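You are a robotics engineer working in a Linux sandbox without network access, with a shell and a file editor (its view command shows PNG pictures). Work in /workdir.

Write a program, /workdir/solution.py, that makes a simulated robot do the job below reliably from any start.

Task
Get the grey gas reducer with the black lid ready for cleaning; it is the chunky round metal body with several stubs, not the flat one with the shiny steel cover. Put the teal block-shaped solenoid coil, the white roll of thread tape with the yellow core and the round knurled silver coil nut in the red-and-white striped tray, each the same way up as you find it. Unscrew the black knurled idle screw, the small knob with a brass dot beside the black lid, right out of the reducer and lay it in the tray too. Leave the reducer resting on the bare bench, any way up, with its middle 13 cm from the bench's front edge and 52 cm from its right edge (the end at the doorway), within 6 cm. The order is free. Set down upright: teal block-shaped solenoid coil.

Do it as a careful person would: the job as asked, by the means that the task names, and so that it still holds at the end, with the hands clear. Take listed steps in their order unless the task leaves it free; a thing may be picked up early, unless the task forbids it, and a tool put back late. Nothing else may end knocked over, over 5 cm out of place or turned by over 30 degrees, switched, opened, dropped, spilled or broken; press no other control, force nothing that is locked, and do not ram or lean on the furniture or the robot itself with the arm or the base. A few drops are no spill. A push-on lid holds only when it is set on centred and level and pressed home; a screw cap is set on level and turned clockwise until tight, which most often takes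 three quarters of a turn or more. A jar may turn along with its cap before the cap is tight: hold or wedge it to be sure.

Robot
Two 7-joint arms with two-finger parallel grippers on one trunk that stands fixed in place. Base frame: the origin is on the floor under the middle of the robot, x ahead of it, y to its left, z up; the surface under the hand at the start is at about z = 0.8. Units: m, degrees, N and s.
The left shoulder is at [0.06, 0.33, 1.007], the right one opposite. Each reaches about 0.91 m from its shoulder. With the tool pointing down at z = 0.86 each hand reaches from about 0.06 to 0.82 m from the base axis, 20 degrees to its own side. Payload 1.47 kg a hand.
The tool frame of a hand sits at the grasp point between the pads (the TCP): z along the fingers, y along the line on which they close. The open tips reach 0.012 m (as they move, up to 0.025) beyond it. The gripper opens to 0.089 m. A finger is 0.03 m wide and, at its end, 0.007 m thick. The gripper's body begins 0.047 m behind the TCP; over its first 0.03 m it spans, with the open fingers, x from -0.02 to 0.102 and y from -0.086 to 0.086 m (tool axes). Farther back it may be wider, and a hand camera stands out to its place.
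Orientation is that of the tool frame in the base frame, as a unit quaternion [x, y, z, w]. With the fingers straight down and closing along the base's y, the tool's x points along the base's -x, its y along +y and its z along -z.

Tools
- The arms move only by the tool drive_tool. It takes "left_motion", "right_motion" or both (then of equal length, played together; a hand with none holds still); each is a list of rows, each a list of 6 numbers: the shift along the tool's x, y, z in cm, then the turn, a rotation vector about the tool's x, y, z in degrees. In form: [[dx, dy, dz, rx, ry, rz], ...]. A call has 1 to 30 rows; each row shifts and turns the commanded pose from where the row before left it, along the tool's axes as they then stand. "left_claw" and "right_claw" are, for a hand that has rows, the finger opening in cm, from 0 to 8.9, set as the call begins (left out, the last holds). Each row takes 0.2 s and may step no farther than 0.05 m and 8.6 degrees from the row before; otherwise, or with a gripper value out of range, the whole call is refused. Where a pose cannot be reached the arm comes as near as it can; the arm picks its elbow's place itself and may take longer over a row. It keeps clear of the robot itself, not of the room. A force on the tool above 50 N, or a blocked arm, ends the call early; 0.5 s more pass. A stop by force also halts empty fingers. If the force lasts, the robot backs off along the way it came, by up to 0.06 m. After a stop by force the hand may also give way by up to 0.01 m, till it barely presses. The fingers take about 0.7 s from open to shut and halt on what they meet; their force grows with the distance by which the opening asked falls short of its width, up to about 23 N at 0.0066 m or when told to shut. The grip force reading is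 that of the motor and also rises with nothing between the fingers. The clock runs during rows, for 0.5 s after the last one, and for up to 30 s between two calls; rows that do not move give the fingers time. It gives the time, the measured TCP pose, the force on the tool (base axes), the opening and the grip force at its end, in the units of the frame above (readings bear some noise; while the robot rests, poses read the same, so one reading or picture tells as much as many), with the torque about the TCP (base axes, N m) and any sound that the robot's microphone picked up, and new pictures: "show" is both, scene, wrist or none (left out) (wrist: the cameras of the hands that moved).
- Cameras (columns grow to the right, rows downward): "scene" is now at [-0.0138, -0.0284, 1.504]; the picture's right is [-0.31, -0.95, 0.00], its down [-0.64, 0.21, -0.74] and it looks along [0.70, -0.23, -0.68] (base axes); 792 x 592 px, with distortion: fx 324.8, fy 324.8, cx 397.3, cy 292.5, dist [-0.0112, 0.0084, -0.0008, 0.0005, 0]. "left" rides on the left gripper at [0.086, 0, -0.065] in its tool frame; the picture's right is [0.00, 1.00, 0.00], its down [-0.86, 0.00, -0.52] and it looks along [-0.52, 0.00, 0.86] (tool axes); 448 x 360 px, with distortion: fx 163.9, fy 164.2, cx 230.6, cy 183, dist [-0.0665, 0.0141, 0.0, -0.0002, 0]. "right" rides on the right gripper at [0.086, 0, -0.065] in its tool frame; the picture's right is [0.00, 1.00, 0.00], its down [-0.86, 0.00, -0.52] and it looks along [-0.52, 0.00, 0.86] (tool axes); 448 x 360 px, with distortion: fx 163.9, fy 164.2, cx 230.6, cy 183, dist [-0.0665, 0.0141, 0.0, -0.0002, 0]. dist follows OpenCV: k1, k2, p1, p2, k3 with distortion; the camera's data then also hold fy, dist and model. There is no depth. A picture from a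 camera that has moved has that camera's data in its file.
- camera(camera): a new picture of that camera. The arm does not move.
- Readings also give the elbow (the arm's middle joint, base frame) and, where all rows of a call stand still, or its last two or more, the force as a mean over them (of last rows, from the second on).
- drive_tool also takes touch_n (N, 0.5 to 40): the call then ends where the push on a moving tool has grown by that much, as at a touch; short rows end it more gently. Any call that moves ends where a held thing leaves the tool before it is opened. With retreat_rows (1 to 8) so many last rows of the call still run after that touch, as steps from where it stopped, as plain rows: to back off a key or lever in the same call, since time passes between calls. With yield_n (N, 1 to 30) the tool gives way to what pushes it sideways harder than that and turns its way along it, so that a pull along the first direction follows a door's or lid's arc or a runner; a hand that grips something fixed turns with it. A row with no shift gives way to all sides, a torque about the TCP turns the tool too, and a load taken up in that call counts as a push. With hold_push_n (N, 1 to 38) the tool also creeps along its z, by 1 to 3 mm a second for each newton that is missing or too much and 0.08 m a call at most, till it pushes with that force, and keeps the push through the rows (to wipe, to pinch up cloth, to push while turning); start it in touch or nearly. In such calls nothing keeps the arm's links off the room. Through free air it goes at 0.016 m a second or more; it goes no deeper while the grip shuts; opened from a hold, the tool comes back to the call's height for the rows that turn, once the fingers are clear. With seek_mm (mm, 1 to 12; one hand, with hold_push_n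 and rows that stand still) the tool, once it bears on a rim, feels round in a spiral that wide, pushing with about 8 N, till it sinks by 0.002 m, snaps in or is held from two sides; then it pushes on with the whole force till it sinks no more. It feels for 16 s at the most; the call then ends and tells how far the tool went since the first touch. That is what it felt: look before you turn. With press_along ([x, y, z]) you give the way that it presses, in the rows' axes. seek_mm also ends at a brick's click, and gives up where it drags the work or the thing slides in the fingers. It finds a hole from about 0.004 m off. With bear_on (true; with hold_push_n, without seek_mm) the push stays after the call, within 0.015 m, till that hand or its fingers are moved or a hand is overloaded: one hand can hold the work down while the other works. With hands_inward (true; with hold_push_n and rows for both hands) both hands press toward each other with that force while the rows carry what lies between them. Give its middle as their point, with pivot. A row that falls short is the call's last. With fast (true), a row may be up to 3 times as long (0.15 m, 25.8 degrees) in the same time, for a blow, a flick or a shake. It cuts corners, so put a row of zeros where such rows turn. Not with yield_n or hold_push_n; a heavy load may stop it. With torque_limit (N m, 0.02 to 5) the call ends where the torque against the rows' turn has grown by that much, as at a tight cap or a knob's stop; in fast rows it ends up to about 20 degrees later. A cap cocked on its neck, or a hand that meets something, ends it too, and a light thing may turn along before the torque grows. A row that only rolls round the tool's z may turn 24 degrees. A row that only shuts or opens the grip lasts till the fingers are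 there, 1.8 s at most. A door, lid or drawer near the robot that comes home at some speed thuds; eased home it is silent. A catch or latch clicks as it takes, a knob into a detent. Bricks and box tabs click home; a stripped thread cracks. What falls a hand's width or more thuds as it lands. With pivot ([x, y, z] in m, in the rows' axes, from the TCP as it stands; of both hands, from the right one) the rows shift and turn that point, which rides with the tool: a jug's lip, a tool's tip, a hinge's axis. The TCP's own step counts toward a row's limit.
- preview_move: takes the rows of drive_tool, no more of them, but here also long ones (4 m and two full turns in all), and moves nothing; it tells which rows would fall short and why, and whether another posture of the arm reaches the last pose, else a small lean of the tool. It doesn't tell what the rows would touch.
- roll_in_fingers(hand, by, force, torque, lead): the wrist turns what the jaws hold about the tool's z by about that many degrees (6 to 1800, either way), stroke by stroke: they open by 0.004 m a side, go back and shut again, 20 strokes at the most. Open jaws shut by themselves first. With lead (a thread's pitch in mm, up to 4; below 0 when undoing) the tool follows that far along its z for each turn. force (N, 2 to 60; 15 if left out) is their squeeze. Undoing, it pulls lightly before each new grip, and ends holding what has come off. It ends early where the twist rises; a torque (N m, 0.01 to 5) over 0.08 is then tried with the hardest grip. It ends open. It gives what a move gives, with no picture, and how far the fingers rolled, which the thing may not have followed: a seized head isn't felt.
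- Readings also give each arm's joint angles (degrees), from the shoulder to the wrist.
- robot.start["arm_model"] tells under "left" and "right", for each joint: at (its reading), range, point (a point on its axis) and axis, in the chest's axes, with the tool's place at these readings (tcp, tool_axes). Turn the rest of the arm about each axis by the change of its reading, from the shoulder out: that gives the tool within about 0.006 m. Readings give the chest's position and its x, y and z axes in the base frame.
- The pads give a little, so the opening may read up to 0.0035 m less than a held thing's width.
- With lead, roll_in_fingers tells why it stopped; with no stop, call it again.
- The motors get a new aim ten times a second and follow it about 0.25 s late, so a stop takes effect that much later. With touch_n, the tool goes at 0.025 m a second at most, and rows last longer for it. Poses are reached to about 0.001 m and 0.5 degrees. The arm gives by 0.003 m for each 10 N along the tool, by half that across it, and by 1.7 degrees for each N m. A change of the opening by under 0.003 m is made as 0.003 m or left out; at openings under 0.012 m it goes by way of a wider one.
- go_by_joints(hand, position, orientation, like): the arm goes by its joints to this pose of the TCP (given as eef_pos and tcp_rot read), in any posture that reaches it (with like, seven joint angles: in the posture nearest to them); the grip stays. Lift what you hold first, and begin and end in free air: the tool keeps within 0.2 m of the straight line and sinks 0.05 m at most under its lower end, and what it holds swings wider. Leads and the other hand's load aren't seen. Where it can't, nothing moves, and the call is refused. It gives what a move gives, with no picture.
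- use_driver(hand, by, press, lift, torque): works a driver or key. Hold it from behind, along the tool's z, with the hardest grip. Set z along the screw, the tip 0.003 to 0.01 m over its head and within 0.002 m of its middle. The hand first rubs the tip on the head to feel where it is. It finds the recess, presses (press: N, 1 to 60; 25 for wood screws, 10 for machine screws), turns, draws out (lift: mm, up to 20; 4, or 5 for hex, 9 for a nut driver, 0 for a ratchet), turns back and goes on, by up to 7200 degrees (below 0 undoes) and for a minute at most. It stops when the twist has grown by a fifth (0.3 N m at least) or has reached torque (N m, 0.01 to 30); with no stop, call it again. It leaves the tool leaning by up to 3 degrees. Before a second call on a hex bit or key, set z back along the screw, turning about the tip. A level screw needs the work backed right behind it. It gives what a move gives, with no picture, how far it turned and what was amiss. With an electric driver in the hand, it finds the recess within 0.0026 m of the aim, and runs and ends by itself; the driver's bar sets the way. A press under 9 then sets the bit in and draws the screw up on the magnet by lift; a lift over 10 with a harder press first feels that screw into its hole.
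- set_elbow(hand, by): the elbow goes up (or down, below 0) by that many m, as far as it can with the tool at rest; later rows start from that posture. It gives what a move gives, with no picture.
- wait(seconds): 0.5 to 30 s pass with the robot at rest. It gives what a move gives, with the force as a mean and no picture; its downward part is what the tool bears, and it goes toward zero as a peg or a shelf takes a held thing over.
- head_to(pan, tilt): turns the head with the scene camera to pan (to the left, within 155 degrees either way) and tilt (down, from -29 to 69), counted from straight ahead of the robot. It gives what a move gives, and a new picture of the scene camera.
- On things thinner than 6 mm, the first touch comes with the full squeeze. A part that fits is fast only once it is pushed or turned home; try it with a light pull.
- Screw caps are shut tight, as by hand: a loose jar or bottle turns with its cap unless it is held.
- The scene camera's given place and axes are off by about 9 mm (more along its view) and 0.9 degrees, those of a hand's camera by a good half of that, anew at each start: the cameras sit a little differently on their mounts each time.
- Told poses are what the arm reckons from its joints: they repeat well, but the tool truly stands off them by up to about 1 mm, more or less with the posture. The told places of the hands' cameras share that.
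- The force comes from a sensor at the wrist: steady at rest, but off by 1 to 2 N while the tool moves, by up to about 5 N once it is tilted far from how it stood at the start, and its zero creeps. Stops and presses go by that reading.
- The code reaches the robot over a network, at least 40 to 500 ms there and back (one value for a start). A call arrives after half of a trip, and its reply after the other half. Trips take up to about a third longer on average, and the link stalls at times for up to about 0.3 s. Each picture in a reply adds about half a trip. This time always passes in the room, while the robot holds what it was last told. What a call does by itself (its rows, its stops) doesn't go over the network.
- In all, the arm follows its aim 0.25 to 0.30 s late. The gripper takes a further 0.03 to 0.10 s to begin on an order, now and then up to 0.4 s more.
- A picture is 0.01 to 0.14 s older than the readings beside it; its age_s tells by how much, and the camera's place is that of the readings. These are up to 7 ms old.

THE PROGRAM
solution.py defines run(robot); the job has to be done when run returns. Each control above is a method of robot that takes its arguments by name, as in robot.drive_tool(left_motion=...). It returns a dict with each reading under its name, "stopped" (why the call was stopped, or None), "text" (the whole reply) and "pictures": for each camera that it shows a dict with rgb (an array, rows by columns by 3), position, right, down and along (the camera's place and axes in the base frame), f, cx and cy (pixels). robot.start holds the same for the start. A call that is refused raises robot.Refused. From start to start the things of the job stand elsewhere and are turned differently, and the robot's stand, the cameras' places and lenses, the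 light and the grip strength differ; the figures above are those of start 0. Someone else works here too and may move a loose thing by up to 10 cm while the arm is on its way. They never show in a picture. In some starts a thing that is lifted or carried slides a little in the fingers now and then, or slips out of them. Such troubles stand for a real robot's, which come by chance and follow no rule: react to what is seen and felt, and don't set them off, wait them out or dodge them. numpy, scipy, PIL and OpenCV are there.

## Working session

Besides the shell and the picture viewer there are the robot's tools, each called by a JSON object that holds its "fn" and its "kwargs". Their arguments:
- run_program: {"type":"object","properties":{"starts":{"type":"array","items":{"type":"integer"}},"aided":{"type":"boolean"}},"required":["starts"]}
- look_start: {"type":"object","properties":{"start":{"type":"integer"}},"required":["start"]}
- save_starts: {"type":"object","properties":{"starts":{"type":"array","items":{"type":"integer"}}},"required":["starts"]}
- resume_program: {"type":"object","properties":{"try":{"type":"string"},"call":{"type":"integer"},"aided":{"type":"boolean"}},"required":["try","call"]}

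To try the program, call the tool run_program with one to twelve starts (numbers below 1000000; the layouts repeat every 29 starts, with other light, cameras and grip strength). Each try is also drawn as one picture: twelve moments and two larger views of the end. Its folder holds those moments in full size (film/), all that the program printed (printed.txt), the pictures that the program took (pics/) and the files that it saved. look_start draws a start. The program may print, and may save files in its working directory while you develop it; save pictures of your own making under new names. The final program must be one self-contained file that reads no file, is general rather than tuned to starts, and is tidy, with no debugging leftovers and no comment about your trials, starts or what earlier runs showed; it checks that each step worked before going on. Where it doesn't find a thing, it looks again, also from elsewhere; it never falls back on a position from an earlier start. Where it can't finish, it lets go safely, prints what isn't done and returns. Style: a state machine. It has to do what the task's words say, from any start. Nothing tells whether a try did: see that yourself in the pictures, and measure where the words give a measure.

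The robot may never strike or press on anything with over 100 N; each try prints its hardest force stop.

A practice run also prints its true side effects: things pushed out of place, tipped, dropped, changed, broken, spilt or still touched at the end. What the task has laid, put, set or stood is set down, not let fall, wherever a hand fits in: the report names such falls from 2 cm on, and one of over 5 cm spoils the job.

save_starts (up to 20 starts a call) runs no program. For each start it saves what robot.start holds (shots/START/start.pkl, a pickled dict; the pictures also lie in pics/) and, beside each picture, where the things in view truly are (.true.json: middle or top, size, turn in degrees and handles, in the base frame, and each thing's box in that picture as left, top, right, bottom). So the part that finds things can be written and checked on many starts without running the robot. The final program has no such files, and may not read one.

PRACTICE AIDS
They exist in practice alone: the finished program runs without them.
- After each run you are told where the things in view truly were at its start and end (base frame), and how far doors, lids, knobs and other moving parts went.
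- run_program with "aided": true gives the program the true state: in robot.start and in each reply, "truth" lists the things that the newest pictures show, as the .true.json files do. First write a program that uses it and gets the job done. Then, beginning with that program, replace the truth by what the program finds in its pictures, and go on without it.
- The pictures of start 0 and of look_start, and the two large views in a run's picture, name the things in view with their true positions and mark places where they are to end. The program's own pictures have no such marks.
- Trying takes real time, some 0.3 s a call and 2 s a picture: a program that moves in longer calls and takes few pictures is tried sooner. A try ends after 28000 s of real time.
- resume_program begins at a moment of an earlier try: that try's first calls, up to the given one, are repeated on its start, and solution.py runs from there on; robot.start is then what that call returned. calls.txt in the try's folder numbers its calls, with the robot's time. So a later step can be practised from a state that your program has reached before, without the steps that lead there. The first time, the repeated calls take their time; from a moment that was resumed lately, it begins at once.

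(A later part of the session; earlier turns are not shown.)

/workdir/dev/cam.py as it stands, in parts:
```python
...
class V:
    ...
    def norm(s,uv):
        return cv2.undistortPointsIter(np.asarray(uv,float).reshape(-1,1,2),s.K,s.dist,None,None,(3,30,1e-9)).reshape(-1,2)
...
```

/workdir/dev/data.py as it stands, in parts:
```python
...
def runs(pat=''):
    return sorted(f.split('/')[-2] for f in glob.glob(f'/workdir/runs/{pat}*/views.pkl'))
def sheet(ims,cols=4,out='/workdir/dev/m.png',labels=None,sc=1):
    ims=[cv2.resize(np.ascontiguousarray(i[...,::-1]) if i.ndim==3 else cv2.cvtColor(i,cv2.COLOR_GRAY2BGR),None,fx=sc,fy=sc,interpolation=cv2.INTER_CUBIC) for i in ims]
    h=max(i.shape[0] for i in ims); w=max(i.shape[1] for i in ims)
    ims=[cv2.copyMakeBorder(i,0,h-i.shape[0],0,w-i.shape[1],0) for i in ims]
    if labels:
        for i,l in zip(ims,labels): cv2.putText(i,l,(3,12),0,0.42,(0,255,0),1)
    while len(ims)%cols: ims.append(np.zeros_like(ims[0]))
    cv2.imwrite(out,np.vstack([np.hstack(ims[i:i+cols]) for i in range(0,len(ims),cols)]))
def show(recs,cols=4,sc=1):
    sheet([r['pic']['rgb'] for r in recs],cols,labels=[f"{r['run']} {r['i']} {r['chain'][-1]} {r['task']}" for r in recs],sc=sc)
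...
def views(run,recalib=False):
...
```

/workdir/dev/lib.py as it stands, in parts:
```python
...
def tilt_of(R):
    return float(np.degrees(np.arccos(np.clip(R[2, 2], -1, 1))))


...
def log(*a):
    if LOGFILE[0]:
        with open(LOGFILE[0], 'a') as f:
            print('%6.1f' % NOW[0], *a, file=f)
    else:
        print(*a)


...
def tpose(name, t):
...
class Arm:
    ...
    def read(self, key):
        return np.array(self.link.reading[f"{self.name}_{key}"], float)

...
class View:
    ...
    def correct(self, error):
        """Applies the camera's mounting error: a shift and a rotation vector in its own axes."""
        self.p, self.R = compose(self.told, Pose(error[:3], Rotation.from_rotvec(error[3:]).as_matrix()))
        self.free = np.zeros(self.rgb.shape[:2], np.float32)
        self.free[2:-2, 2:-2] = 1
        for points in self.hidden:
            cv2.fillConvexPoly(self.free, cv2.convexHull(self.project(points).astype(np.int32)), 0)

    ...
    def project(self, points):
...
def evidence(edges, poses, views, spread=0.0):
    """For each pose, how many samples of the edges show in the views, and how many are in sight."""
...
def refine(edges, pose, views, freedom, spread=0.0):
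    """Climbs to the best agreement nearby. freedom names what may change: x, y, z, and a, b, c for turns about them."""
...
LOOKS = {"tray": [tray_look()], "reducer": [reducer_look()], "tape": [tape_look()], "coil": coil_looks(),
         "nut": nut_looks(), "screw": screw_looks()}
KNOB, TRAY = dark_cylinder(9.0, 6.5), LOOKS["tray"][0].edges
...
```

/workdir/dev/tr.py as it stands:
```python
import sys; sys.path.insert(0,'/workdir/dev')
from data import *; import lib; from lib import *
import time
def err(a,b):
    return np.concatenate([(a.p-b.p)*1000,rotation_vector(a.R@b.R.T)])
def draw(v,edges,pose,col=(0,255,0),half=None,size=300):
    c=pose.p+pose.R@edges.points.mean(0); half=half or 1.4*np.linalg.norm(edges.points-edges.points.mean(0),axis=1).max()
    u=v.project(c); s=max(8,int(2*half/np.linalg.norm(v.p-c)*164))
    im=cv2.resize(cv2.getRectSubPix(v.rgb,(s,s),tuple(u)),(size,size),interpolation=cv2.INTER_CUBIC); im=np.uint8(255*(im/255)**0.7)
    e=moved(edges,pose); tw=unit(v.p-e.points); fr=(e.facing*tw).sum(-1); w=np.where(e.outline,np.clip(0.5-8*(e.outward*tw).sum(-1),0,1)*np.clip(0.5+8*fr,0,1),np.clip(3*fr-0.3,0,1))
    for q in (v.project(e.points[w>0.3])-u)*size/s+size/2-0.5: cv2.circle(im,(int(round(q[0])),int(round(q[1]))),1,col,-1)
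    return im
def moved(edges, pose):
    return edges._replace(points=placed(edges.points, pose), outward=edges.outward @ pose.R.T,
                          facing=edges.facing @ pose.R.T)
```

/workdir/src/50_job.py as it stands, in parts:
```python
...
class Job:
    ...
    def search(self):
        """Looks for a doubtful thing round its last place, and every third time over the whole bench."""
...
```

```bash
cd /workdir && for s in 200 201 202 203 205 206 207 209 210 211; do echo == $s; grep -E 'coil|plan|early|width|SETBACK|INJECT|down|POSTPONE|~ tape|~ tray' runs/054_start$s/log.txt | grep -vE 'CHOOSE|SEARCH|RECOVER|APPROACH_|PICK_|SET_DOWN|CARRY|1 views|recover| go ' | awk '/INJECT|injected/{p=1} p' | sed 's/ rival.*//; s/  */ /g; s/~ \(coil\|tape\|tray\) .* -> /~ \1 /' | cut -c1-100 | head -24; done | head -200
```

```text
== 200
 264.2 INJECT 0 -1 16 24
 269.4 ~ coil [0.541, -0.063, 0.873] -160.0 58
 271.2 ~ coil [0.535, -0.052, 0.82] -155.0 0
 271.2 ~ tray [0.456, -0.071, 0.81] -89.0 0
 277.1 SETBACK injected drop
 295.9 saw coil 4 views 0.66/239 err [ 0.3 0.6 -3.8] yaw -0.6 tilt 1/0
 295.9 plan right [ 0.538 -0.056 0.852] heading 114 lean 0 w 0.036 open 0.056 
 309.2 width 0.036 [-0.21 -0.56 0.36]
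 312.9 ~ coil [0.464, -0.117, 0.859] -180.0 0
 316.3 ~ coil [0.465, -0.117, 0.824] -180.0 0
 316.3 down True [ 0.8 -0.1 1.6] [ 0. -0.4 0.1] 0.036
 337.1 SETBACK the fingers did not get round the reducer
 374.4 width 0.0747 [-1.48 0.5 2.37]
 395.8 down True [-0.1 0.6 -1.1] [-1.7 -0.2 -7.5] 0.0747
 431.0 saw coil 4 views 0.58/201 err [-0.3 -1.2 -3.2] yaw -2.2 tilt 4/0 
== 201
 98.5 INJECT 1 -1 14 24
 102.0 ~ coil [0.515, -0.106, 0.876] -150.0 61
 104.2 ~ coil [0.522, -0.12, 0.828] -148.0 87
 110.7 SETBACK injected drop
 132.7 saw coil 4 views 0.68/72 BAD err [-0.2 -0.9 -5. ] yaw 122.2 tilt 85/87
 132.7 saw coil 4 views 0.64/178 err [ 0.2 -0.9 -3.6] yaw 174.5 tilt 85/87 
 132.7 plan right [ 0.53 -0.136 0.835] heading -56 lean 26 w 0.036 open 0.056 
 160.3 width 0.036 [0.15 0.34 0.82]
 168.2 ~ coil [0.432, -0.163, 0.862] -177.0 15
 170.1 ~ coil [0.413, -0.171, 0.856] -180.0 3
 174.7 ~ coil [0.413, -0.127, 0.942] -180.0 86
 179.5 ~ coil [0.417, -0.121, 0.942] -100.0 86
 184.4 ~ coil [0.414, -0.115, 0.942] -20.0 86
 189.3 ~ coil [0.407, -0.117, 0.942] 60.0 87
 199.4 ~ coil [0.413, -0.171, 0.862] 3.0 13
 201.0 ~ coil [0.412, -0.179, 0.856] 0.0 3
 204.8 ~ coil [0.413, -0.178, 0.825] 0.0 3
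 204.8 down True [0.6 0.4 6. ] [0.3 0.4 0.5] 0.036
 245.4 width 0.0747 [-1.74 -2.23 3.92]
 270.8 down True [-0.7 0. -0.2] [ -0.3 0. -10.2] 0.0747
 333.5 saw coil 4 views 0.67/235 err [ 0.1 -0.7 -0.7] yaw 0.5 tilt 1/0 
== 202
 100.9 INJECT 1 -1 21 24
 104.2 ~ coil [0.444, -0.148, 0.876] -171.0 60
 106.2 ~ coil [0.44, -0.156, 0.829] -175.0 90
 106.2 ~ tape [0.395, -0.052, 0.812] -117.0 0
 106.2 ~ tray [0.408, -0.113, 0.81] -88.0 0
 112.2 SETBACK injected drop
 131.8 missed coil 4 views
 156.6 saw coil 4 views 0.49/51 BAD err [ 0.6 -1.4 -6.2] yaw 95.5 tilt 92/90
 156.6 saw coil 4 views 0.53/117 BAD err [ 0.1 -1. -4.4] yaw 47.4 tilt 88/90 
 156.6 plan right [ 0.44 -0.157 0.86 ] heading 90 lean 0 w 0.040 open 0.060 bench loose
 190.0 width 0.0359 [0.26 0.29 0.49]
 199.7 ~ coil [0.432, 0.085, 0.865] -180.0 90
 203.5 ~ coil [0.431, 0.085, 0.826] -180.0 90
 203.5 down True [-0.1 -0.5 -0.6] [0. 0.1 0.3] 0.0359
 207.0 plan right [0.431 0.069 0.831] heading -91 lean 18 w 0.036 open 0.056 
 222.6 width 0.0359 [ 0.24 -0.28 0.93]
 230.1 ~ coil [0.412, -0.166, 0.857] -179.0 1
 234.7 ~ coil [0.413, -0.128, 0.946] -180.0 95
 239.0 ~ coil [0.42, -0.122, 0.945] -100.0 95
 243.6 ~ coil [0.415, -0.113, 0.946] -20.0 94
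 247.9 ~ coil [0.406, -0.116, 0.946] 60.0 95
 257.1 ~ coil [0.413, -0.159, 0.865] 6.0 18
 259.0 ~ coil [0.413, -0.166, 0.857] 3.0 1
 262.4 ~ coil [0.413, -0.167, 0.824] 3.0 1
== 203
 142.5 INJECT 1 -1 17 24
 145.8 ~ coil [0.483, -0.071, 0.875] -159.0 61
 147.6 ~ coil [0.49, -0.089, 0.825] -162.0 90
 153.7 SETBACK injected drop
 172.8 saw coil 4 views 0.62/65 BAD err [-0.6 0.4 -6. ] yaw 110.1 tilt 93/90
 172.8 saw coil 4 views 0.55/149 err [-0.5 0.5 -3.6] yaw 14.1 tilt 90/90 
 172.8 plan right [ 0.497 -0.086 0.857] heading 15 lean 0 w 0.040 open 0.060 bench loose
 209.5 width 0.0397 [-0.58 0.26 0.09]
 219.6 ~ coil [0.431, 0.131, 0.861] -162.0 90
 223.0 ~ coil [0.431, 0.131, 0.827] -162.0 90
 223.0 down True [ 0.2 -0.2 5.4] [-0.2 -0.1 0.1] 0.0397
 226.4 plan right [0.439 0.114 0.832] heading -71 lean 30 w 0.036 open 0.056 
 239.9 width 0.036 [-0.5 0.21 0.25]
 247.5 ~ coil [0.414, -0.088, 0.861] -179.0 5
 248.7 ~ coil [0.412, -0.116, 0.857] -179.0 3
 251.9 ~ coil [0.412, -0.116, 0.824] -180.0 3
 251.9 down True [ 0.1 -0. 4.9] [-0.3 0.2 0.2] 0.036
 281.9 width 0.0747 [-1.78 -1.08 2.32]
 292.7 SETBACK the reducer has slipped out
 332.0 width 0.0753 [-1.07 -0.82 -0.3 ]
 350.3 down True [-0. -0.8 21.3] [-0.1 -2.7 -0.5] 0.0701
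 414.5 saw coil 4 views 0.63/220 err [-0.4 0.7 0. ] yaw 1.4 tilt 2/0 
== 205
 133.4 INJECT 0 1 13 21
 136.7 ~ coil [0.553, -0.097, 0.87] -103.0 59
 138.8 ~ coil [0.511, -0.092, 0.821] 176.0 69
 145.0 SETBACK injected drop
 169.4 saw coil 4 views 0.53/138 BAD err [ 0.7 -2.9 4.2] yaw -66.8 tilt 72/69
 169.4 saw coil 4 views 0.53/143 BAD err [-0.3 -2.1 5. ] yaw 83.4 tilt 69/69 
 169.4 plan right [ 0.511 -0.083 0.838] heading 86 lean 19 w 0.036 open 0.056 
 192.2 width 0.036 [-1.23 -0.07 0.2 ]
 198.7 ~ coil [0.412, -0.165, 0.857] -179.0 1
 202.4 ~ coil [0.413, -0.166, 0.824] -179.0 1
 202.4 down True [ 0.4 -0.5 3.9] [-0.6 -0.9 0.4] 0.036
 226.2 width 0.0753 [-0.75 -0.96 1.9 ]
 249.9 down True [-0.1 0.5 -1. ] [-0.1 -1.6 -9.1] 0.0753
 309.4 saw coil 4 views 0.60/212 err [-0.2 -1.1 -0.7] yaw 0.1 tilt 3/0 
== 206
 147.9 INJECT 1 -1 21 24
 151.2 ~ coil [0.492, -0.152, 0.875] -171.0 60
 153.3 ~ coil [0.487, -0.163, 0.829] -173.0 90
 153.3 ~ tape [0.437, -0.056, 0.812] -132.0 0
 159.2 SETBACK injected drop
 178.5 saw coil 4 views 0.49/52 BAD err [-0.8 -2. -5.9] yaw 78.5 tilt 88/90
 178.5 saw coil 4 views 0.45/123 BAD err [-1.2 -0.7 -4.5] yaw -84.3 tilt 91/90 
 178.5 plan right [ 0.486 -0.172 0.859] heading 90 lean 0 w 0.041 open 0.061 bench loose
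 211.8 ~ coil [0.486, -0.163, 0.829] 180.0 90
 211.8 width 0.036 [-0.08 -0.14 0.82]
 221.2 ~ coil [0.481, 0.083, 0.863] 180.0 90
 224.7 ~ coil [0.48, 0.083, 0.825] 180.0 90
 224.7 down True [-0.1 -0.2 0.1] [-0.1 0. 0. ] 0.036
 228.2 plan right [0.479 0.063 0.831] heading -90 lean 31 w 0.036 open 0.056 
 245.0 width 0.036 [2.1 1. 1.33]
 252.5 ~ coil [0.462, -0.171, 0.856] -180.0 1
 256.6 ~ coil [0.46, -0.128, 0.941] 177.0 82
 260.9 ~ coil [0.467, -0.122, 0.941] -103.0 83
 265.1 ~ coil [0.464, -0.116, 0.941] -22.0 82
 269.3 ~ coil [0.455, -0.119, 0.942] 57.0 82
 277.7 ~ coil [0.461, -0.173, 0.861] 3.0 8
 278.9 ~ coil [0.461, -0.179, 0.857] 0.0 1
 282.3 ~ coil [0.461, -0.179, 0.824] 0.0 1
 282.3 down True [0.6 0.1 4.4] [2. 1.5 2.1] 0.036
== 207
 139.1 INJECT 1 -1 17 24
 142.4 ~ coil [0.482, -0.123, 0.877] -159.0 61
 144.3 ~ coil [0.521, -0.115, 0.818] 39.0 90
 150.5 SETBACK injected drop
 170.4 saw coil 4 views 0.68/72 BAD err [-6.4 -3. 0.8] yaw -157.3 tilt 89/90
 170.4 saw coil 4 views 0.67/200 BAD err [-5.9 -2.5 1.3] yaw 23.8 tilt 89/90 
 170.4 plan right [ 0.526 -0.13 0.83 ] heading -66 lean 19 w 0.051 open 0.071 
 196.9 ~ coil [0.52, -0.115, 0.818] -141.0 90
 196.9 width 0.0517 [ 0.24 -0.16 0.21]
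 204.3 ~ coil [0.427, -0.166, 0.86] 88.0 11
 205.8 ~ coil [0.413, -0.173, 0.856] 88.0 2
 210.5 ~ coil [0.411, -0.129, 0.938] -62.0 94
 215.1 ~ coil [0.419, -0.122, 0.939] 21.0 94
 219.5 ~ coil [0.413, -0.114, 0.937] 91.0 92
 223.9 ~ coil [0.405, -0.118, 0.937] 166.0 92
 233.5 ~ coil [0.411, -0.159, 0.862] -90.0 17
 235.4 ~ coil [0.411, -0.168, 0.856] -91.0 1
 238.9 ~ coil [0.411, -0.168, 0.824] -91.0 1
 238.9 down True [ 0.4 -0.6 4.8] [0.2 0.1 0.5] 0.0513
 275.0 width 0.0749 [-1.04 -2.44 2.12]
 283.6 SETBACK stopped in row 3 (right hand): the held thing left the tool; the commanded pose is no
 324.7 width 0.0752 [-0.43 -0.45 1.24]
 348.6 down True [-0.2 0.7 0.5] [ -0.3 -0.1 -10.9] 0.0749
 407.1 saw coil 4 views 0.68/246 err [-0.5 -0.5 -0.5] yaw -0.9 tilt 1/0 
== 209
== 210
 91.6 INJECT 1 -1 16 24
 95.0 ~ coil [0.492, -0.117, 0.876] -156.0 61
 97.1 ~ coil [0.541, -0.106, 0.823] -180.0 86
 103.2 SETBACK injected drop
 123.2 saw coil 4 views 0.66/70 BAD err [-5.5 -3.7 -1.5] yaw 119.5 tilt 84/86
 123.2 saw coil 4 views 0.65/191 BAD err [-5.3 -3.4 -0.8] yaw 31.8 tilt 85/86 
 123.2 plan right [ 0.545 -0.118 0.836] heading -55 lean 36 w 0.051 open 0.071 
 150.3 width 0.0511 [-0.56 0.64 -0.56]
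 157.9 ~ coil [0.433, -0.166, 0.86] 91.0 15
 159.7 ~ coil [0.411, -0.177, 0.856] 89.0 2
 163.1 ~ coil [0.411, -0.176, 0.824] 88.0 2
 163.1 down True [ 0.2 -0.3 6.1] [3.2 0.1 2.6] 0.0511
 193.5 width 0.0747 [-0.67 0.18 -0.76]
 216.5 down True [-0.1 1.1 0.2] [ 0.6 1.2 -11.7] 0.0747
 275.3 saw coil 4 views 0.63/230 err [-0.6 -0.9 -0.9] yaw -1.8 tilt 2/0 
== 211
 97.4 INJECT 1 -1 17 24
 100.8 ~ coil [0.485, -0.123, 0.876] -159.0 61
 102.8 ~ coil [0.491, -0.141, 0.825] -160.0 90
 108.8 SETBACK injected drop
 128.8 saw coil 4 views 0.64/68 BAD err [ 0.8 -0.9 -6.2] yaw -68.9 tilt 87/90
 128.8 saw coil 4 views 0.58/166 err [ 0.6 -0.9 -3.6] yaw 87.6 tilt 88/90 
 128.8 plan right [ 0.499 -0.14 0.856] heading 15 lean 0 w 0.043 open 0.063 bench loose
 163.7 width 0.0396 [-0.45 0.4 0.68]
 173.1 ~ coil [0.429, 0.08, 0.863] -161.0 90
 176.8 ~ coil [0.43, 0.081, 0.826] -161.0 90
 176.8 down True [0.4 0.2 0.4] [0.3 0. 0.2] 0.0396
 180.3 plan right [0.436 0.067 0.83 ] heading -73 lean 18 w 0.036 open 0.056 
 193.2 width 0.0359 [ 0.5 -0.41 0.68]
 200.7 ~ coil [0.414, -0.139, 0.861] -179.0 9
 201.9 ~ coil [0.411, -0.166, 0.857] -180.0 1
 206.5 ~ coil [0.413, -0.128, 0.947] -179.0 95
 210.8 ~ coil [0.419, -0.122, 0.945] -99.0 95
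 215.1 ~ coil [0.415, -0.113, 0.946] -19.0 95
 219.4 ~ coil [0.405, -0.117, 0.945] 61.0 95
 228.6 ~ coil [0.412, -0.166, 0.866] 3.0 19
 230.4 ~ coil [0.411, -0.175, 0.858] 0.0 2
 233.8 ~ coil [0.412, -0.174, 0.825] -1.0 2
 233.8 down True [0.3 0.6 4.6] [ 2.2 -2.4 1.3] 0.0359
 269.6 width 0.0751 [ 2.03 -1.24 0.1 ]
```

```bash
cd /workdir && for s in 200 201 202 203 205 206 207 209 210 211; do echo $s $(grep -E 'shows' runs/054_start$s/log.txt | awk '{print $1, $3}'); done; cat > dev/t57.py <<'EOF'
from tr import *
lib.log=lambda *a: None
ims=[];lab=[]
for run in runs('054'):
    for r in views(run):
        if 'carry' in r['chain']:
            T=tpose('tray',r['truth']['tray']); sh,ins=evidence(TRAY,[T],[r['v']],0.004)
            if r['task']=='coil': ims.append(r['pic']['rgb']); lab.append('%s %.0f  %.0f/%.0f lean %.0f'%(run,r['time'],sh[0],ins[0],180-tilt_of(r['pose'].R)))
sheet(ims,6,labels=lab,sc=0.68)
EOF
cd dev && python3 t57.py
```

```text
200 67.1 [0.26] 95.1 [0.24] 123.2 [0.23] 151.4 [0.23] 179.8 [0.23] 207.6 [0.24]
201 71.3 [0.67] 170.1 [0.01] 201.0 [0.66]
202 71.5 [0.68] 230.1 [0.] 259.0 [0.63]
203 111.3 [0.65] 248.7 [0.44]
205 72.7 [0.65] 198.7 [0.67]
206 116.8 [0.6] 252.5 [0.07] 278.9 [0.65]
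207 107.7 [0.7] 205.8 [0.07] 235.4 [0.64]
209 101.4 [0.63] 164.3 [0.7]
210 66.6 [0.63] 159.7 [0.37]
211 68.6 [0.69] 201.9 [-0.] 230.4 [0.65]
```

View /workdir/dev/m.png

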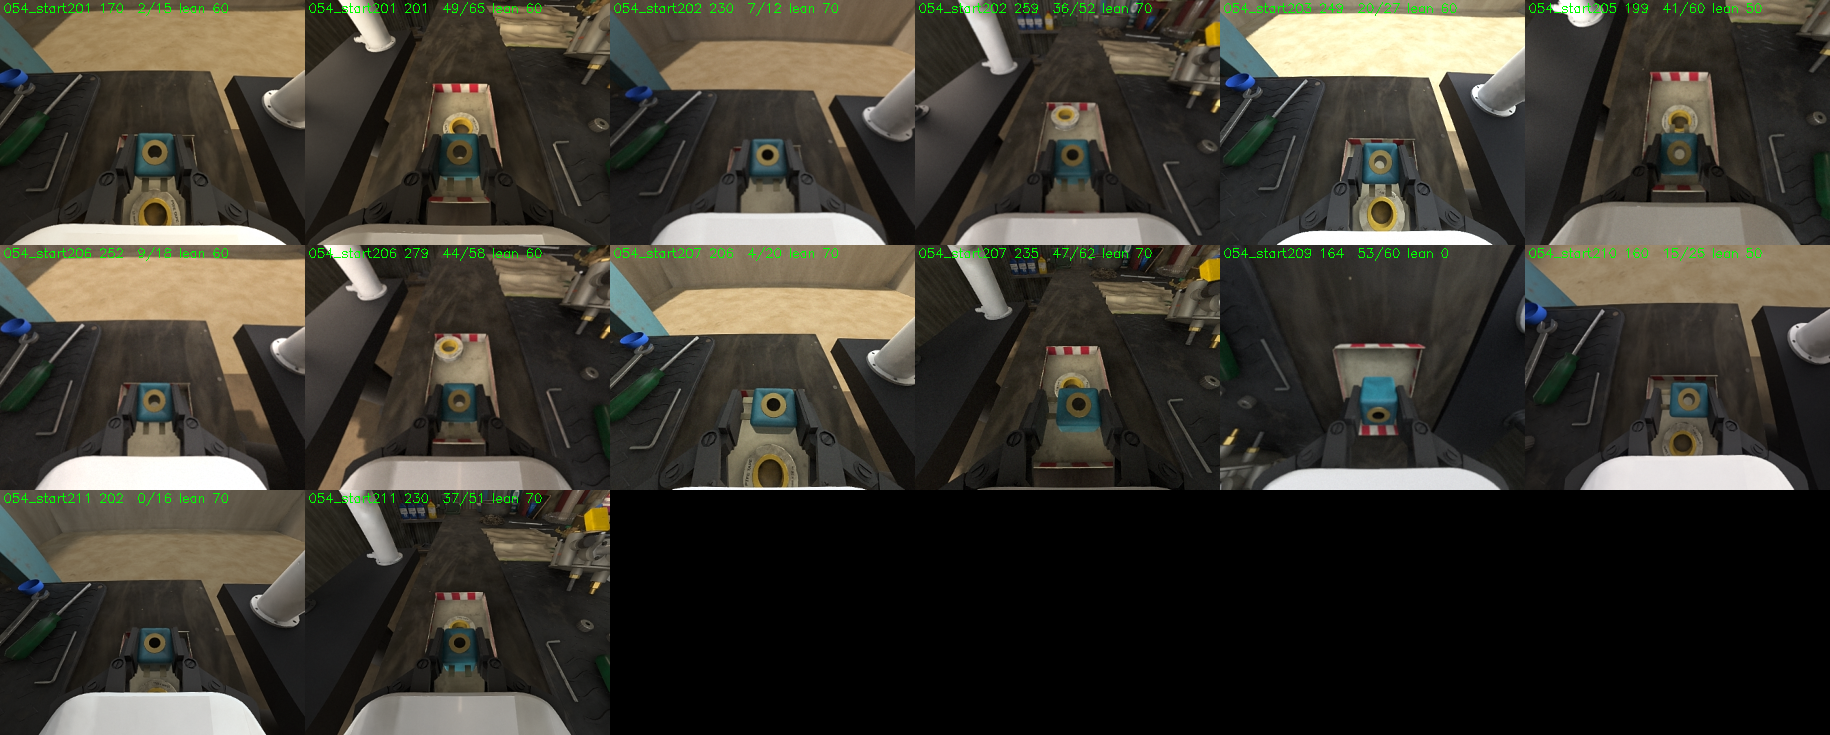

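```bash
cd /workdir && sed -n 1,60p runs/054_start200/log.txt | cut -c1-160; cat > dev/t57.py <<'EOF'
from tr import *
lib.log=lambda *a: None
ims=[];lab=[]
for r in views('054_start200')[8:22]:
    T=tpose('tray',r['truth']['tray']); sh,ins=evidence(TRAY,[T],[r['v']],0.004)
    ims.append(r['pic']['rgb']); lab.append('%.0f %s %.0f/%.0f lean %.0f'%(r['time'],r['chain'][-1],sh[0],ins[0],180-tilt_of(r['pose'].R)))
sheet(ims,5,labels=lab,sc=0.82)
EOF
cd dev && python3 t57.py
```

```text
   0.0 SURVEY 
  18.6    calib 462 947 [-4.24  1.76  3.52  0.35  0.16 -0.12]
  18.6    saw tray 8 views 0.66/493 err [ 2.5  0.2 -3.4] yaw -0.3 tilt 0/0 rival 0.46/291 at [0.693 0.278 0.798]
  18.6    saw reducer 8 views 0.65/276 BAD err [ 3.7  2.6 -2.9] yaw 0.8 tilt 61/61 rival 0.44/202 at [0.801 0.096 0.868]
  18.6    saw tape 8 views 0.83/359 BAD err [ 3.   3.5 -5.1] yaw 0.0 tilt 4/0 rival 0.42/99 at [ 0.647 -0.006  0.826]
  18.6    saw coil 8 views 0.70/426 BAD err [ 3.7 -0.3 -3.9] yaw -2.5 tilt 5/0 rival 0.20/122 at [0.629 0.009 0.827]
  18.6    saw nut 8 views 0.64/282 BAD err [ 3.4  0.1 -6.1] yaw 0.0 tilt 0/0 rival 0.50/128 at [ 0.804 -0.327  0.813]
  18.6    corner [ 0.332 -0.346  0.8  ] 0.0 0.62 0.61
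  18.6 CHOOSE 
  18.6 APPROACH_PART tape
  18.6    plan right [0.631 0.148 0.827] heading 43 lean 15 w 0.055 open 0.075  
  51.3    saw tape 1 views 0.76/51 BAD err [ 0.2  0.9 -5. ] yaw 0.0 tilt 0/0 
  51.3 PICK_PART tape
  52.6    saw tape 1 views 0.74/49 BAD err [-0.4 -0.  -5. ] yaw 0.0 tilt 0/0 
  57.6    width 0.056 [-2.15  0.25  3.22]
  57.6 CARRY tape
  57.6    carry  foot 0.835 heading 165 slot [ 2.  0. 10.]
  64.9    ~ tape [0.626, 0.142, 0.813] 171.0 0 -> [0.504, -0.019, 0.847] -98.0 5
  67.1    ~ tape [0.504, -0.019, 0.847] -98.0 5 -> [0.461, -0.069, 0.845] -68.0 0
  67.1    go right [ 0.458 -0.067  0.865] err 3.9 mm 0.5 deg [  -5   20   37  114   -1   60 -133] 
  67.1    shows [0.26]
  67.1 CHOOSE tape
  67.1 SEARCH tape
  73.9    ~ tape [0.461, -0.069, 0.844] -68.0 0 -> [0.454, -0.08, 0.914] 108.0 30
  76.7    ~ tape [0.454, -0.08, 0.914] 108.0 30 -> [0.464, -0.082, 0.939] 35.0 38
  80.8    ~ tape [0.464, -0.082, 0.939] 35.0 38 -> [0.475, -0.071, 0.938] 114.0 39
  85.0    ~ tape [0.475, -0.071, 0.938] 114.0 39 -> [0.465, -0.059, 0.939] -165.0 38
  89.2    ~ tape [0.465, -0.058, 0.939] -165.0 38 -> [0.452, -0.064, 0.937] -86.0 38
  89.2    saw tray 4 views 0.69/277 BAD err [ 3.7  0.5 -3. ] yaw 179.9 tilt 0/0 rival 0.18/25 at [ 0.206 -0.268  0.827]
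  89.2 CHOOSE tape
  89.2 CARRY tape
  89.2    carry  foot 0.835 heading 165 slot [ 2.  0. 10.]
  95.1    ~ tape [0.452, -0.064, 0.937] -86.0 38 -> [0.463, -0.068, 0.849] -67.0 0
  95.1    shows [0.24]
  95.1 CHOOSE tape
  95.1 SEARCH tape
 101.9    ~ tape [0.463, -0.067, 0.849] -67.0 0 -> [0.455, -0.08, 0.914] 108.0 30
 104.7    ~ tape [0.455, -0.08, 0.914] 108.0 30 -> [0.464, -0.082, 0.938] 34.0 38
 108.9    ~ tape [0.464, -0.082, 0.938] 34.0 38 -> [0.476, -0.07, 0.939] 122.0 38
 113.0    ~ tape [0.476, -0.07, 0.939] 122.0 38 -> [0.467, -0.058, 0.938] -158.0 39
 117.2    ~ tape [0.467, -0.058, 0.938] -158.0 39 -> [0.452, -0.065, 0.939] -79.0 38
 117.2    saw tray 4 views 0.69/278 err [ 3.4  0.4 -2.5] yaw -0.2 tilt 0/0 
 117.2 CHOOSE tape
 117.2 CARRY tape
 117.2    carry  foot 0.835 heading 165 slot [ 2.  0. 10.]
 123.2    ~ tape [0.452, -0.065, 0.939] -79.0 38 -> [0.463, -0.067, 0.848] -60.0 1
 123.2    shows [0.23]
 123.2 CHOOSE tape
 123.2 SEARCH tape
 130.0    ~ tape [0.463, -0.067, 0.848] -60.0 1 -> [0.455, -0.079, 0.915] 117.0 30
 132.8    ~ tape [0.455, -0.079, 0.915] 117.0 30 -> [0.464, -0.081, 0.939] 42.0 39
 136.9    ~ tape [0.464, -0.081, 0.939] 42.0 39 -> [0.477, -0.072, 0.938] 121.0 38
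 141.1    ~ tape [0.477, -0.072, 0.938] 121.0 38 -> [0.467, -0.058, 0.938] -159.0 38
 145.3    ~ tape [0.467, -0.058, 0.938] -159.0 38 -> [0.453, -0.064, 0.939] -78.0 38
 145.3    saw tray 4 views 0.69/278 BAD err [ 3.5  0.4 -2.8] yaw -0.3 tilt 0/0 rival 0.17/24 at [ 0.206 -0.267  0.827]
 145.3 CHOOSE tape
 145.3 CARRY tape
 145.3    carry  foot 0.835 heading 165 slot [ 2.  0. 10.]
 151.4    ~ tape [0.453, -0.064, 0.939] -78.0 38 -> [0.462, -0.067, 0.848] -60.0 1
 151.4    shows [0.23]
```

View /workdir/dev/m.png

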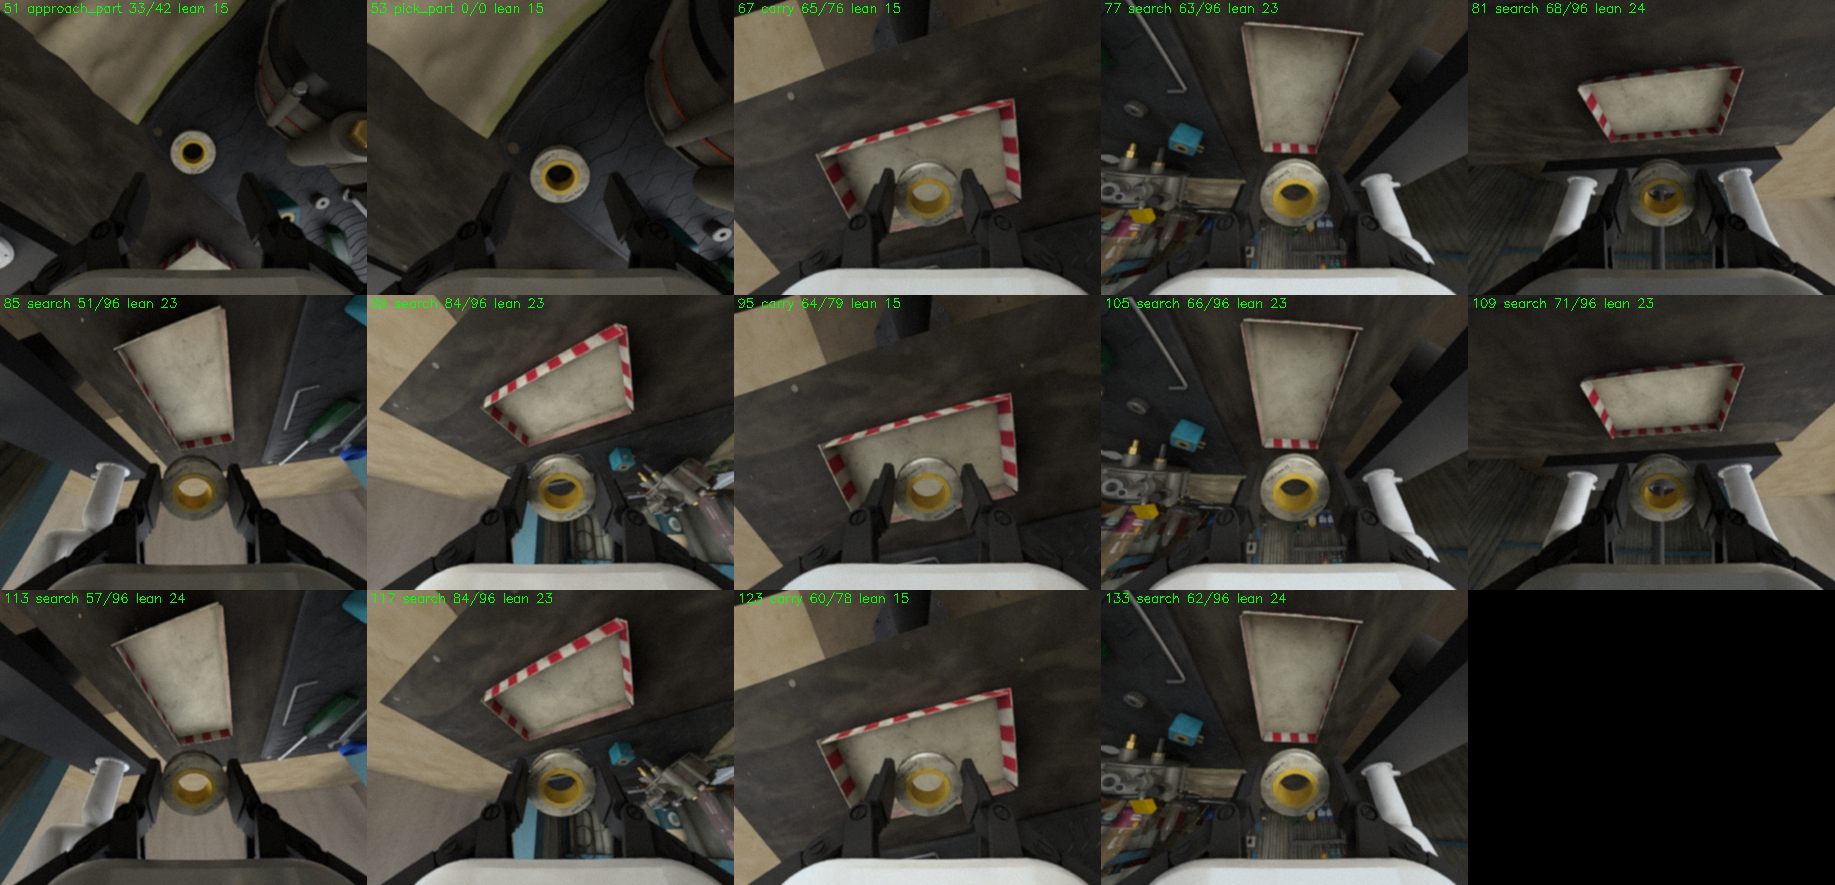

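```bash
cd /workdir && python3 - <<'EOF'
import glob,re,numpy as np
rows={}
for f in sorted(glob.glob('runs/0[2-5]*/log.txt')):
    t=open(f).read()
    m=re.search(r'calib (\d+) (\d+) \[(.*?)\]',t)
    E=[np.array(e.split(),float) for e in re.findall(r'saw (?:tape|coil|nut|reducer) 8 views \S+ (?:BAD )?err \[(.*?)\]',t)[:4]]
    if m and len(E)==4:
        s=int(f.split('start')[1].split('/')[0])
        rows.setdefault(s,[]).append((f.split('/')[1][:3],m.group(1),np.array(m.group(3).split(),float),np.mean(E,0)))
out=[]
for s,v in rows.items():
    r=v[-1]; out.append((np.linalg.norm(r[3]),s,r[0],r[1],r[2],r[3].round(1),[round(float(np.linalg.norm(q[3])),1) for q in v]))
np.set_printoptions(suppress=True,linewidth=200)
for o in sorted(out,key=lambda o:-o[0])[:14]: print('%.1f'%o[0],*o[1:])
print(len(out),np.percentile([o[0] for o in out],[50,75,90]))
EOF
```

```text
5.9 200 054 462 [-4.24  1.76  3.52  0.35  0.16 -0.12] [ 3.4  1.5 -4.5] [2.2, 1.8, 3.5, 5.9]
3.3 35 026 515 [-2.05 -4.23  2.92 -0.06  0.29 -0.04] [ 0.7 -0.6 -3.1] [1.2, 3.3]
2.6 208 054 816 [ 3.63  1.95  3.77 -0.3   0.13 -0.32] [ 0.5 -2.2  1.4] [2.2, 2.1, 2.6]
2.4 26 038 690 [-3.34 -1.74  3.   -0.67 -0.51 -0.36] [ 1.1  0.7 -2. ] [1.9, 1.9, 1.3, 1.6, 2.4]
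2.3 30 035 1021 [-0.98  5.07 -2.41 -0.35  0.21 -0.17] [-0.8 -1.9 -1.1] [2.0, 1.9, 2.3]
2.2 202 054 711 [-0.19  1.36 -4.33  0.21  0.12 -0.1 ] [ 0.3 -2.  -1. ] [2.1, 2.2, 2.2]
1.9 34 037 409 [ 0.95 -3.33  2.9   0.51  0.18  0.12] [ 0.2 -1.8 -0.6] [2.1, 1.8, 2.0, 2.2, 1.9]
1.9 37 025 798 [ 0.23  1.42  2.99  0.13 -0.07 -0.06] [ 1.6 -1.   0.2] [1.9]
1.9 107 035 865 [-2.33 -0.24 -5.93  0.56  0.35 -0.13] [ 1.   1.4 -0.7] [10.0, 1.9]
1.8 27 037 588 [ 0.63  1.24 -4.92 -0.18  0.54  0.22] [ 0.  -1.5 -1. ] [1.7, 1.8, 1.8]
1.7 14 047 801 [ 1.56  1.04 -5.58 -0.3  -0.41 -0.32] [-0.5 -1.3 -1. ] [1.7]
1.7 23 047 491 [-1.29  6.05 -4.96 -0.62 -0.15  0.08] [-0.8 -0.4  1.5] [0.7, 0.7, 1.7]
1.7 204 054 940 [ 3.48 -5.4  10.19  0.11  0.19 -0.22] [0.2 1.6 0.5] [1.5, 1.8, 1.9, 1.7]
1.6 12 047 632 [ 0.96  5.07  0.7  -0.27  0.11 -0.32] [-1.1  0.5  1. ] [1.4, 1.5, 1.6]
45 [1.14072345 1.72427521 2.30119262]
```

```bash
cd /workdir && grep -H 'calib' runs/*_start200/log.txt runs/*_start35/log.txt runs/*_start208/log.txt | cut -c1-140; cat > dev/t58.py <<'EOF'
from tr import *
rs=views('054_start200')[:8]; show(rs,4)
EOF
cd dev; python3 t58.py
```

```text
runs/048_start200/log.txt:  18.6    calib 502 1016 [-4.28  3.32  2.71  0.37  0.16 -0.32]
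runs/052_start200/log.txt:  19.2    calib 460 920 [-3.92  2.86  1.81  0.25  0.14 -0.32]
runs/053_start200/log.txt:  18.9    calib 545 999 [-4.16  2.52  1.83  0.31  0.11 -0.29]
runs/054_start200/log.txt:  18.6    calib 462 947 [-4.24  1.76  3.52  0.35  0.16 -0.12]
runs/025_start35/log.txt:  20.2    calib 546 933 [-1.67 -3.71  3.87 -0.24  0.23 -0.08]
runs/026_start35/log.txt:  20.0    calib 515 882 [-2.05 -4.23  2.92 -0.06  0.29 -0.04]
runs/048_start208/log.txt:  19.4    calib 849 1316 [ 3.18  1.62  5.02 -0.27  0.17 -0.35]
runs/051_start208/log.txt: 530.6    calib 798 1257 [ 3.54  1.18  3.43 -0.35  0.14 -0.37]
runs/054_start208/log.txt:  19.6    calib 816 1247 [ 3.63  1.95  3.77 -0.3   0.13 -0.32]
```

View /workdir/dev/m.png

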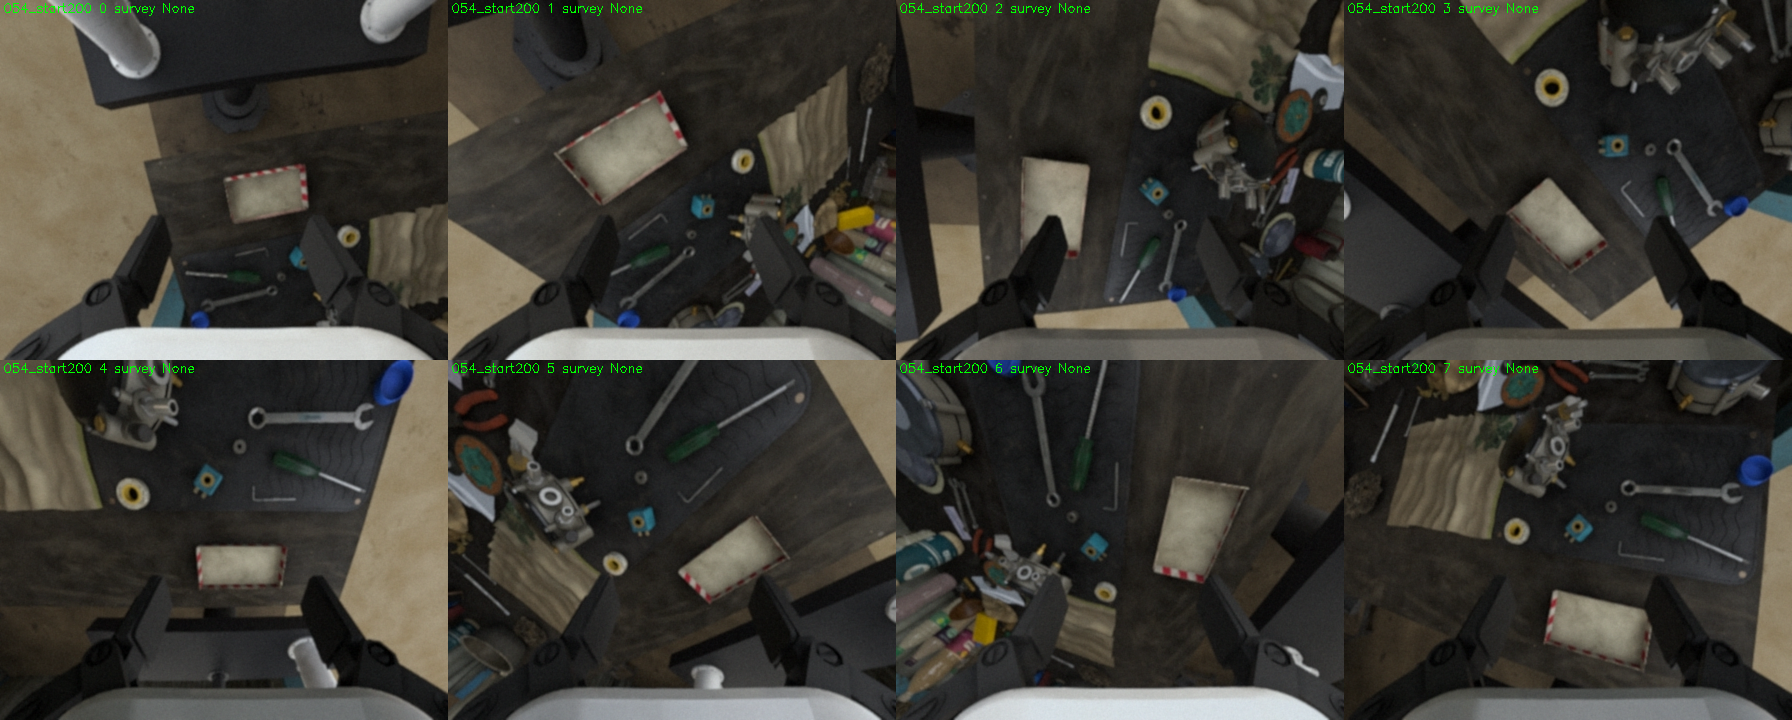

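```bash
cd /workdir/dev && cat > t58.py <<'EOF'
from tr import *
lib.log=lambda *a: None
lib.dev_seen=lambda *a: None
np.set_printoptions(suppress=True,linewidth=200,precision=1)
for run in ('054_start200','048_start200'):
    rs=views(run)[:8]; vs=[r['v'] for r in rs]
    for nm,c in (('054',[-4.24,1.76,3.52,0.35,0.16,-0.12]),('048',[-4.28,3.32,2.71,0.37,0.16,-0.32])):
        e=np.array(c)/[1000,1000,1000,57.3,57.3,57.3]
        for v in vs: v.correct(e)
        out=''
        for n in ('tape','coil','nut','reducer'):
            T=tpose(n,rs[-1]['truth'][n]); p,s=refine(LOOKS[n][0].edges,T,vs,'xyz',0.003); p,s=refine(LOOKS[n][0].edges,p,vs,'xyz')
            out+=f' {n} {(p.p-T.p)*1000} {s:.2f}'
        print(run,nm,out)
    T=tpose('tape',rs[-1]['truth']['tape'])
    for r in rs:
        v=r['v']; p,s=refine(LOOKS['tape'][0].edges,T,[v],'xy',0.003); p,s=refine(LOOKS['tape'][0].edges,p,[v],'xy')
        print('  ',(p.p-T.p)[:2]*1000,v.project(p.p+0.008*Z)-v.project(T.p+0.008*Z),round(s,2),r['pic'].get('age_s'),(r['pose'].p*1000))
EOF
python3 t58.py
```

```text
054_start200 054  tape [ 3.   3.8 -5.5] 0.82 coil [ 3.2  1.1 -4.9] 0.69 nut [ 3.4  0.  -6.1] 0.64 reducer [ 3.8  2.  -3.1] 0.64
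054_start200 048  tape [ 1.2  2.  -2. ] 0.82 coil [ 2.   0.8 -1.9] 0.69 nut [ 1.8  0.  -2.5] 0.64 reducer [ 1.5  1.9 -0.6] 0.64
   [ 0.4 -0.9] [-0.3  0.2] 0.73 0.105 [ 398.7 -165.1 1109.4]
   [ 0.5 -0.8] [-0.2  0.3] 0.74 0.078 [ 495.3  -86.2 1042.9]
   [0.1 1.6] [ 0.2 -0.9] 0.76 0.1 [ 532.8   18.6 1038.7]
   [0.2 1. ] [-0.3 -0.6] 0.78 0.087 [ 545.1    7.1 1043.1]
   [1.5 0.6] [-0.5 -0.8] 0.77 0.094 [ 584.8  -42.4 1063.4]
   [1.5 3.6] [-1.2  0.3] 0.7 0.097 [ 574.9 -105.  1047.1]
   [ 0.5 -1. ] [-0.2 -0.3] 0.71 0.103 [ 528.4 -123.2 1037.1]
   [0.8 1.3] [-0.4 -0.4] 0.72 0.08 [ 566.9  -63.1 1048.9]
048_start200 054  tape [ 3.1  3.6 -5.6] 0.82 coil [ 3.   0.8 -4.5] 0.69 nut [ 3.2 -0.1 -6. ] 0.65 reducer [ 3.5  1.9 -3.1] 0.63
048_start200 048  tape [ 1.1  1.8 -1.9] 0.82 coil [ 1.8  0.5 -1.7] 0.70 nut [ 1.8  0.  -2.5] 0.65 reducer [ 1.4  1.8 -0.9] 0.64
   [ 0.4 -0.9] [-0.3  0.2] 0.73 0.105 [ 398.7 -165.1 1109.4]
   [ 0.5 -0.8] [-0.2  0.3] 0.74 0.078 [ 495.3  -86.2 1042.9]
   [0.1 1.6] [ 0.2 -0.9] 0.76 0.1 [ 532.8   18.6 1038.7]
   [0.6 1.4] [-0.3 -0.9] 0.78 0.1 [ 545.     7.3 1043. ]
   [1.2 0. ] [-0.1 -0.7] 0.77 0.107 [ 584.2  -42.1 1063.4]
   [1.1 1.3] [-0.6 -0. ] 0.69 0.077 [ 574.7 -104.4 1047.5]
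   [ 1.2 -0.4] [-0.4 -0.2] 0.71 0.093 [ 528.8 -123.4 1036.8]
   [0.6 1.6] [-0.6 -0.4] 0.73 0.08 [ 566.2  -63.5 1049.1]
```

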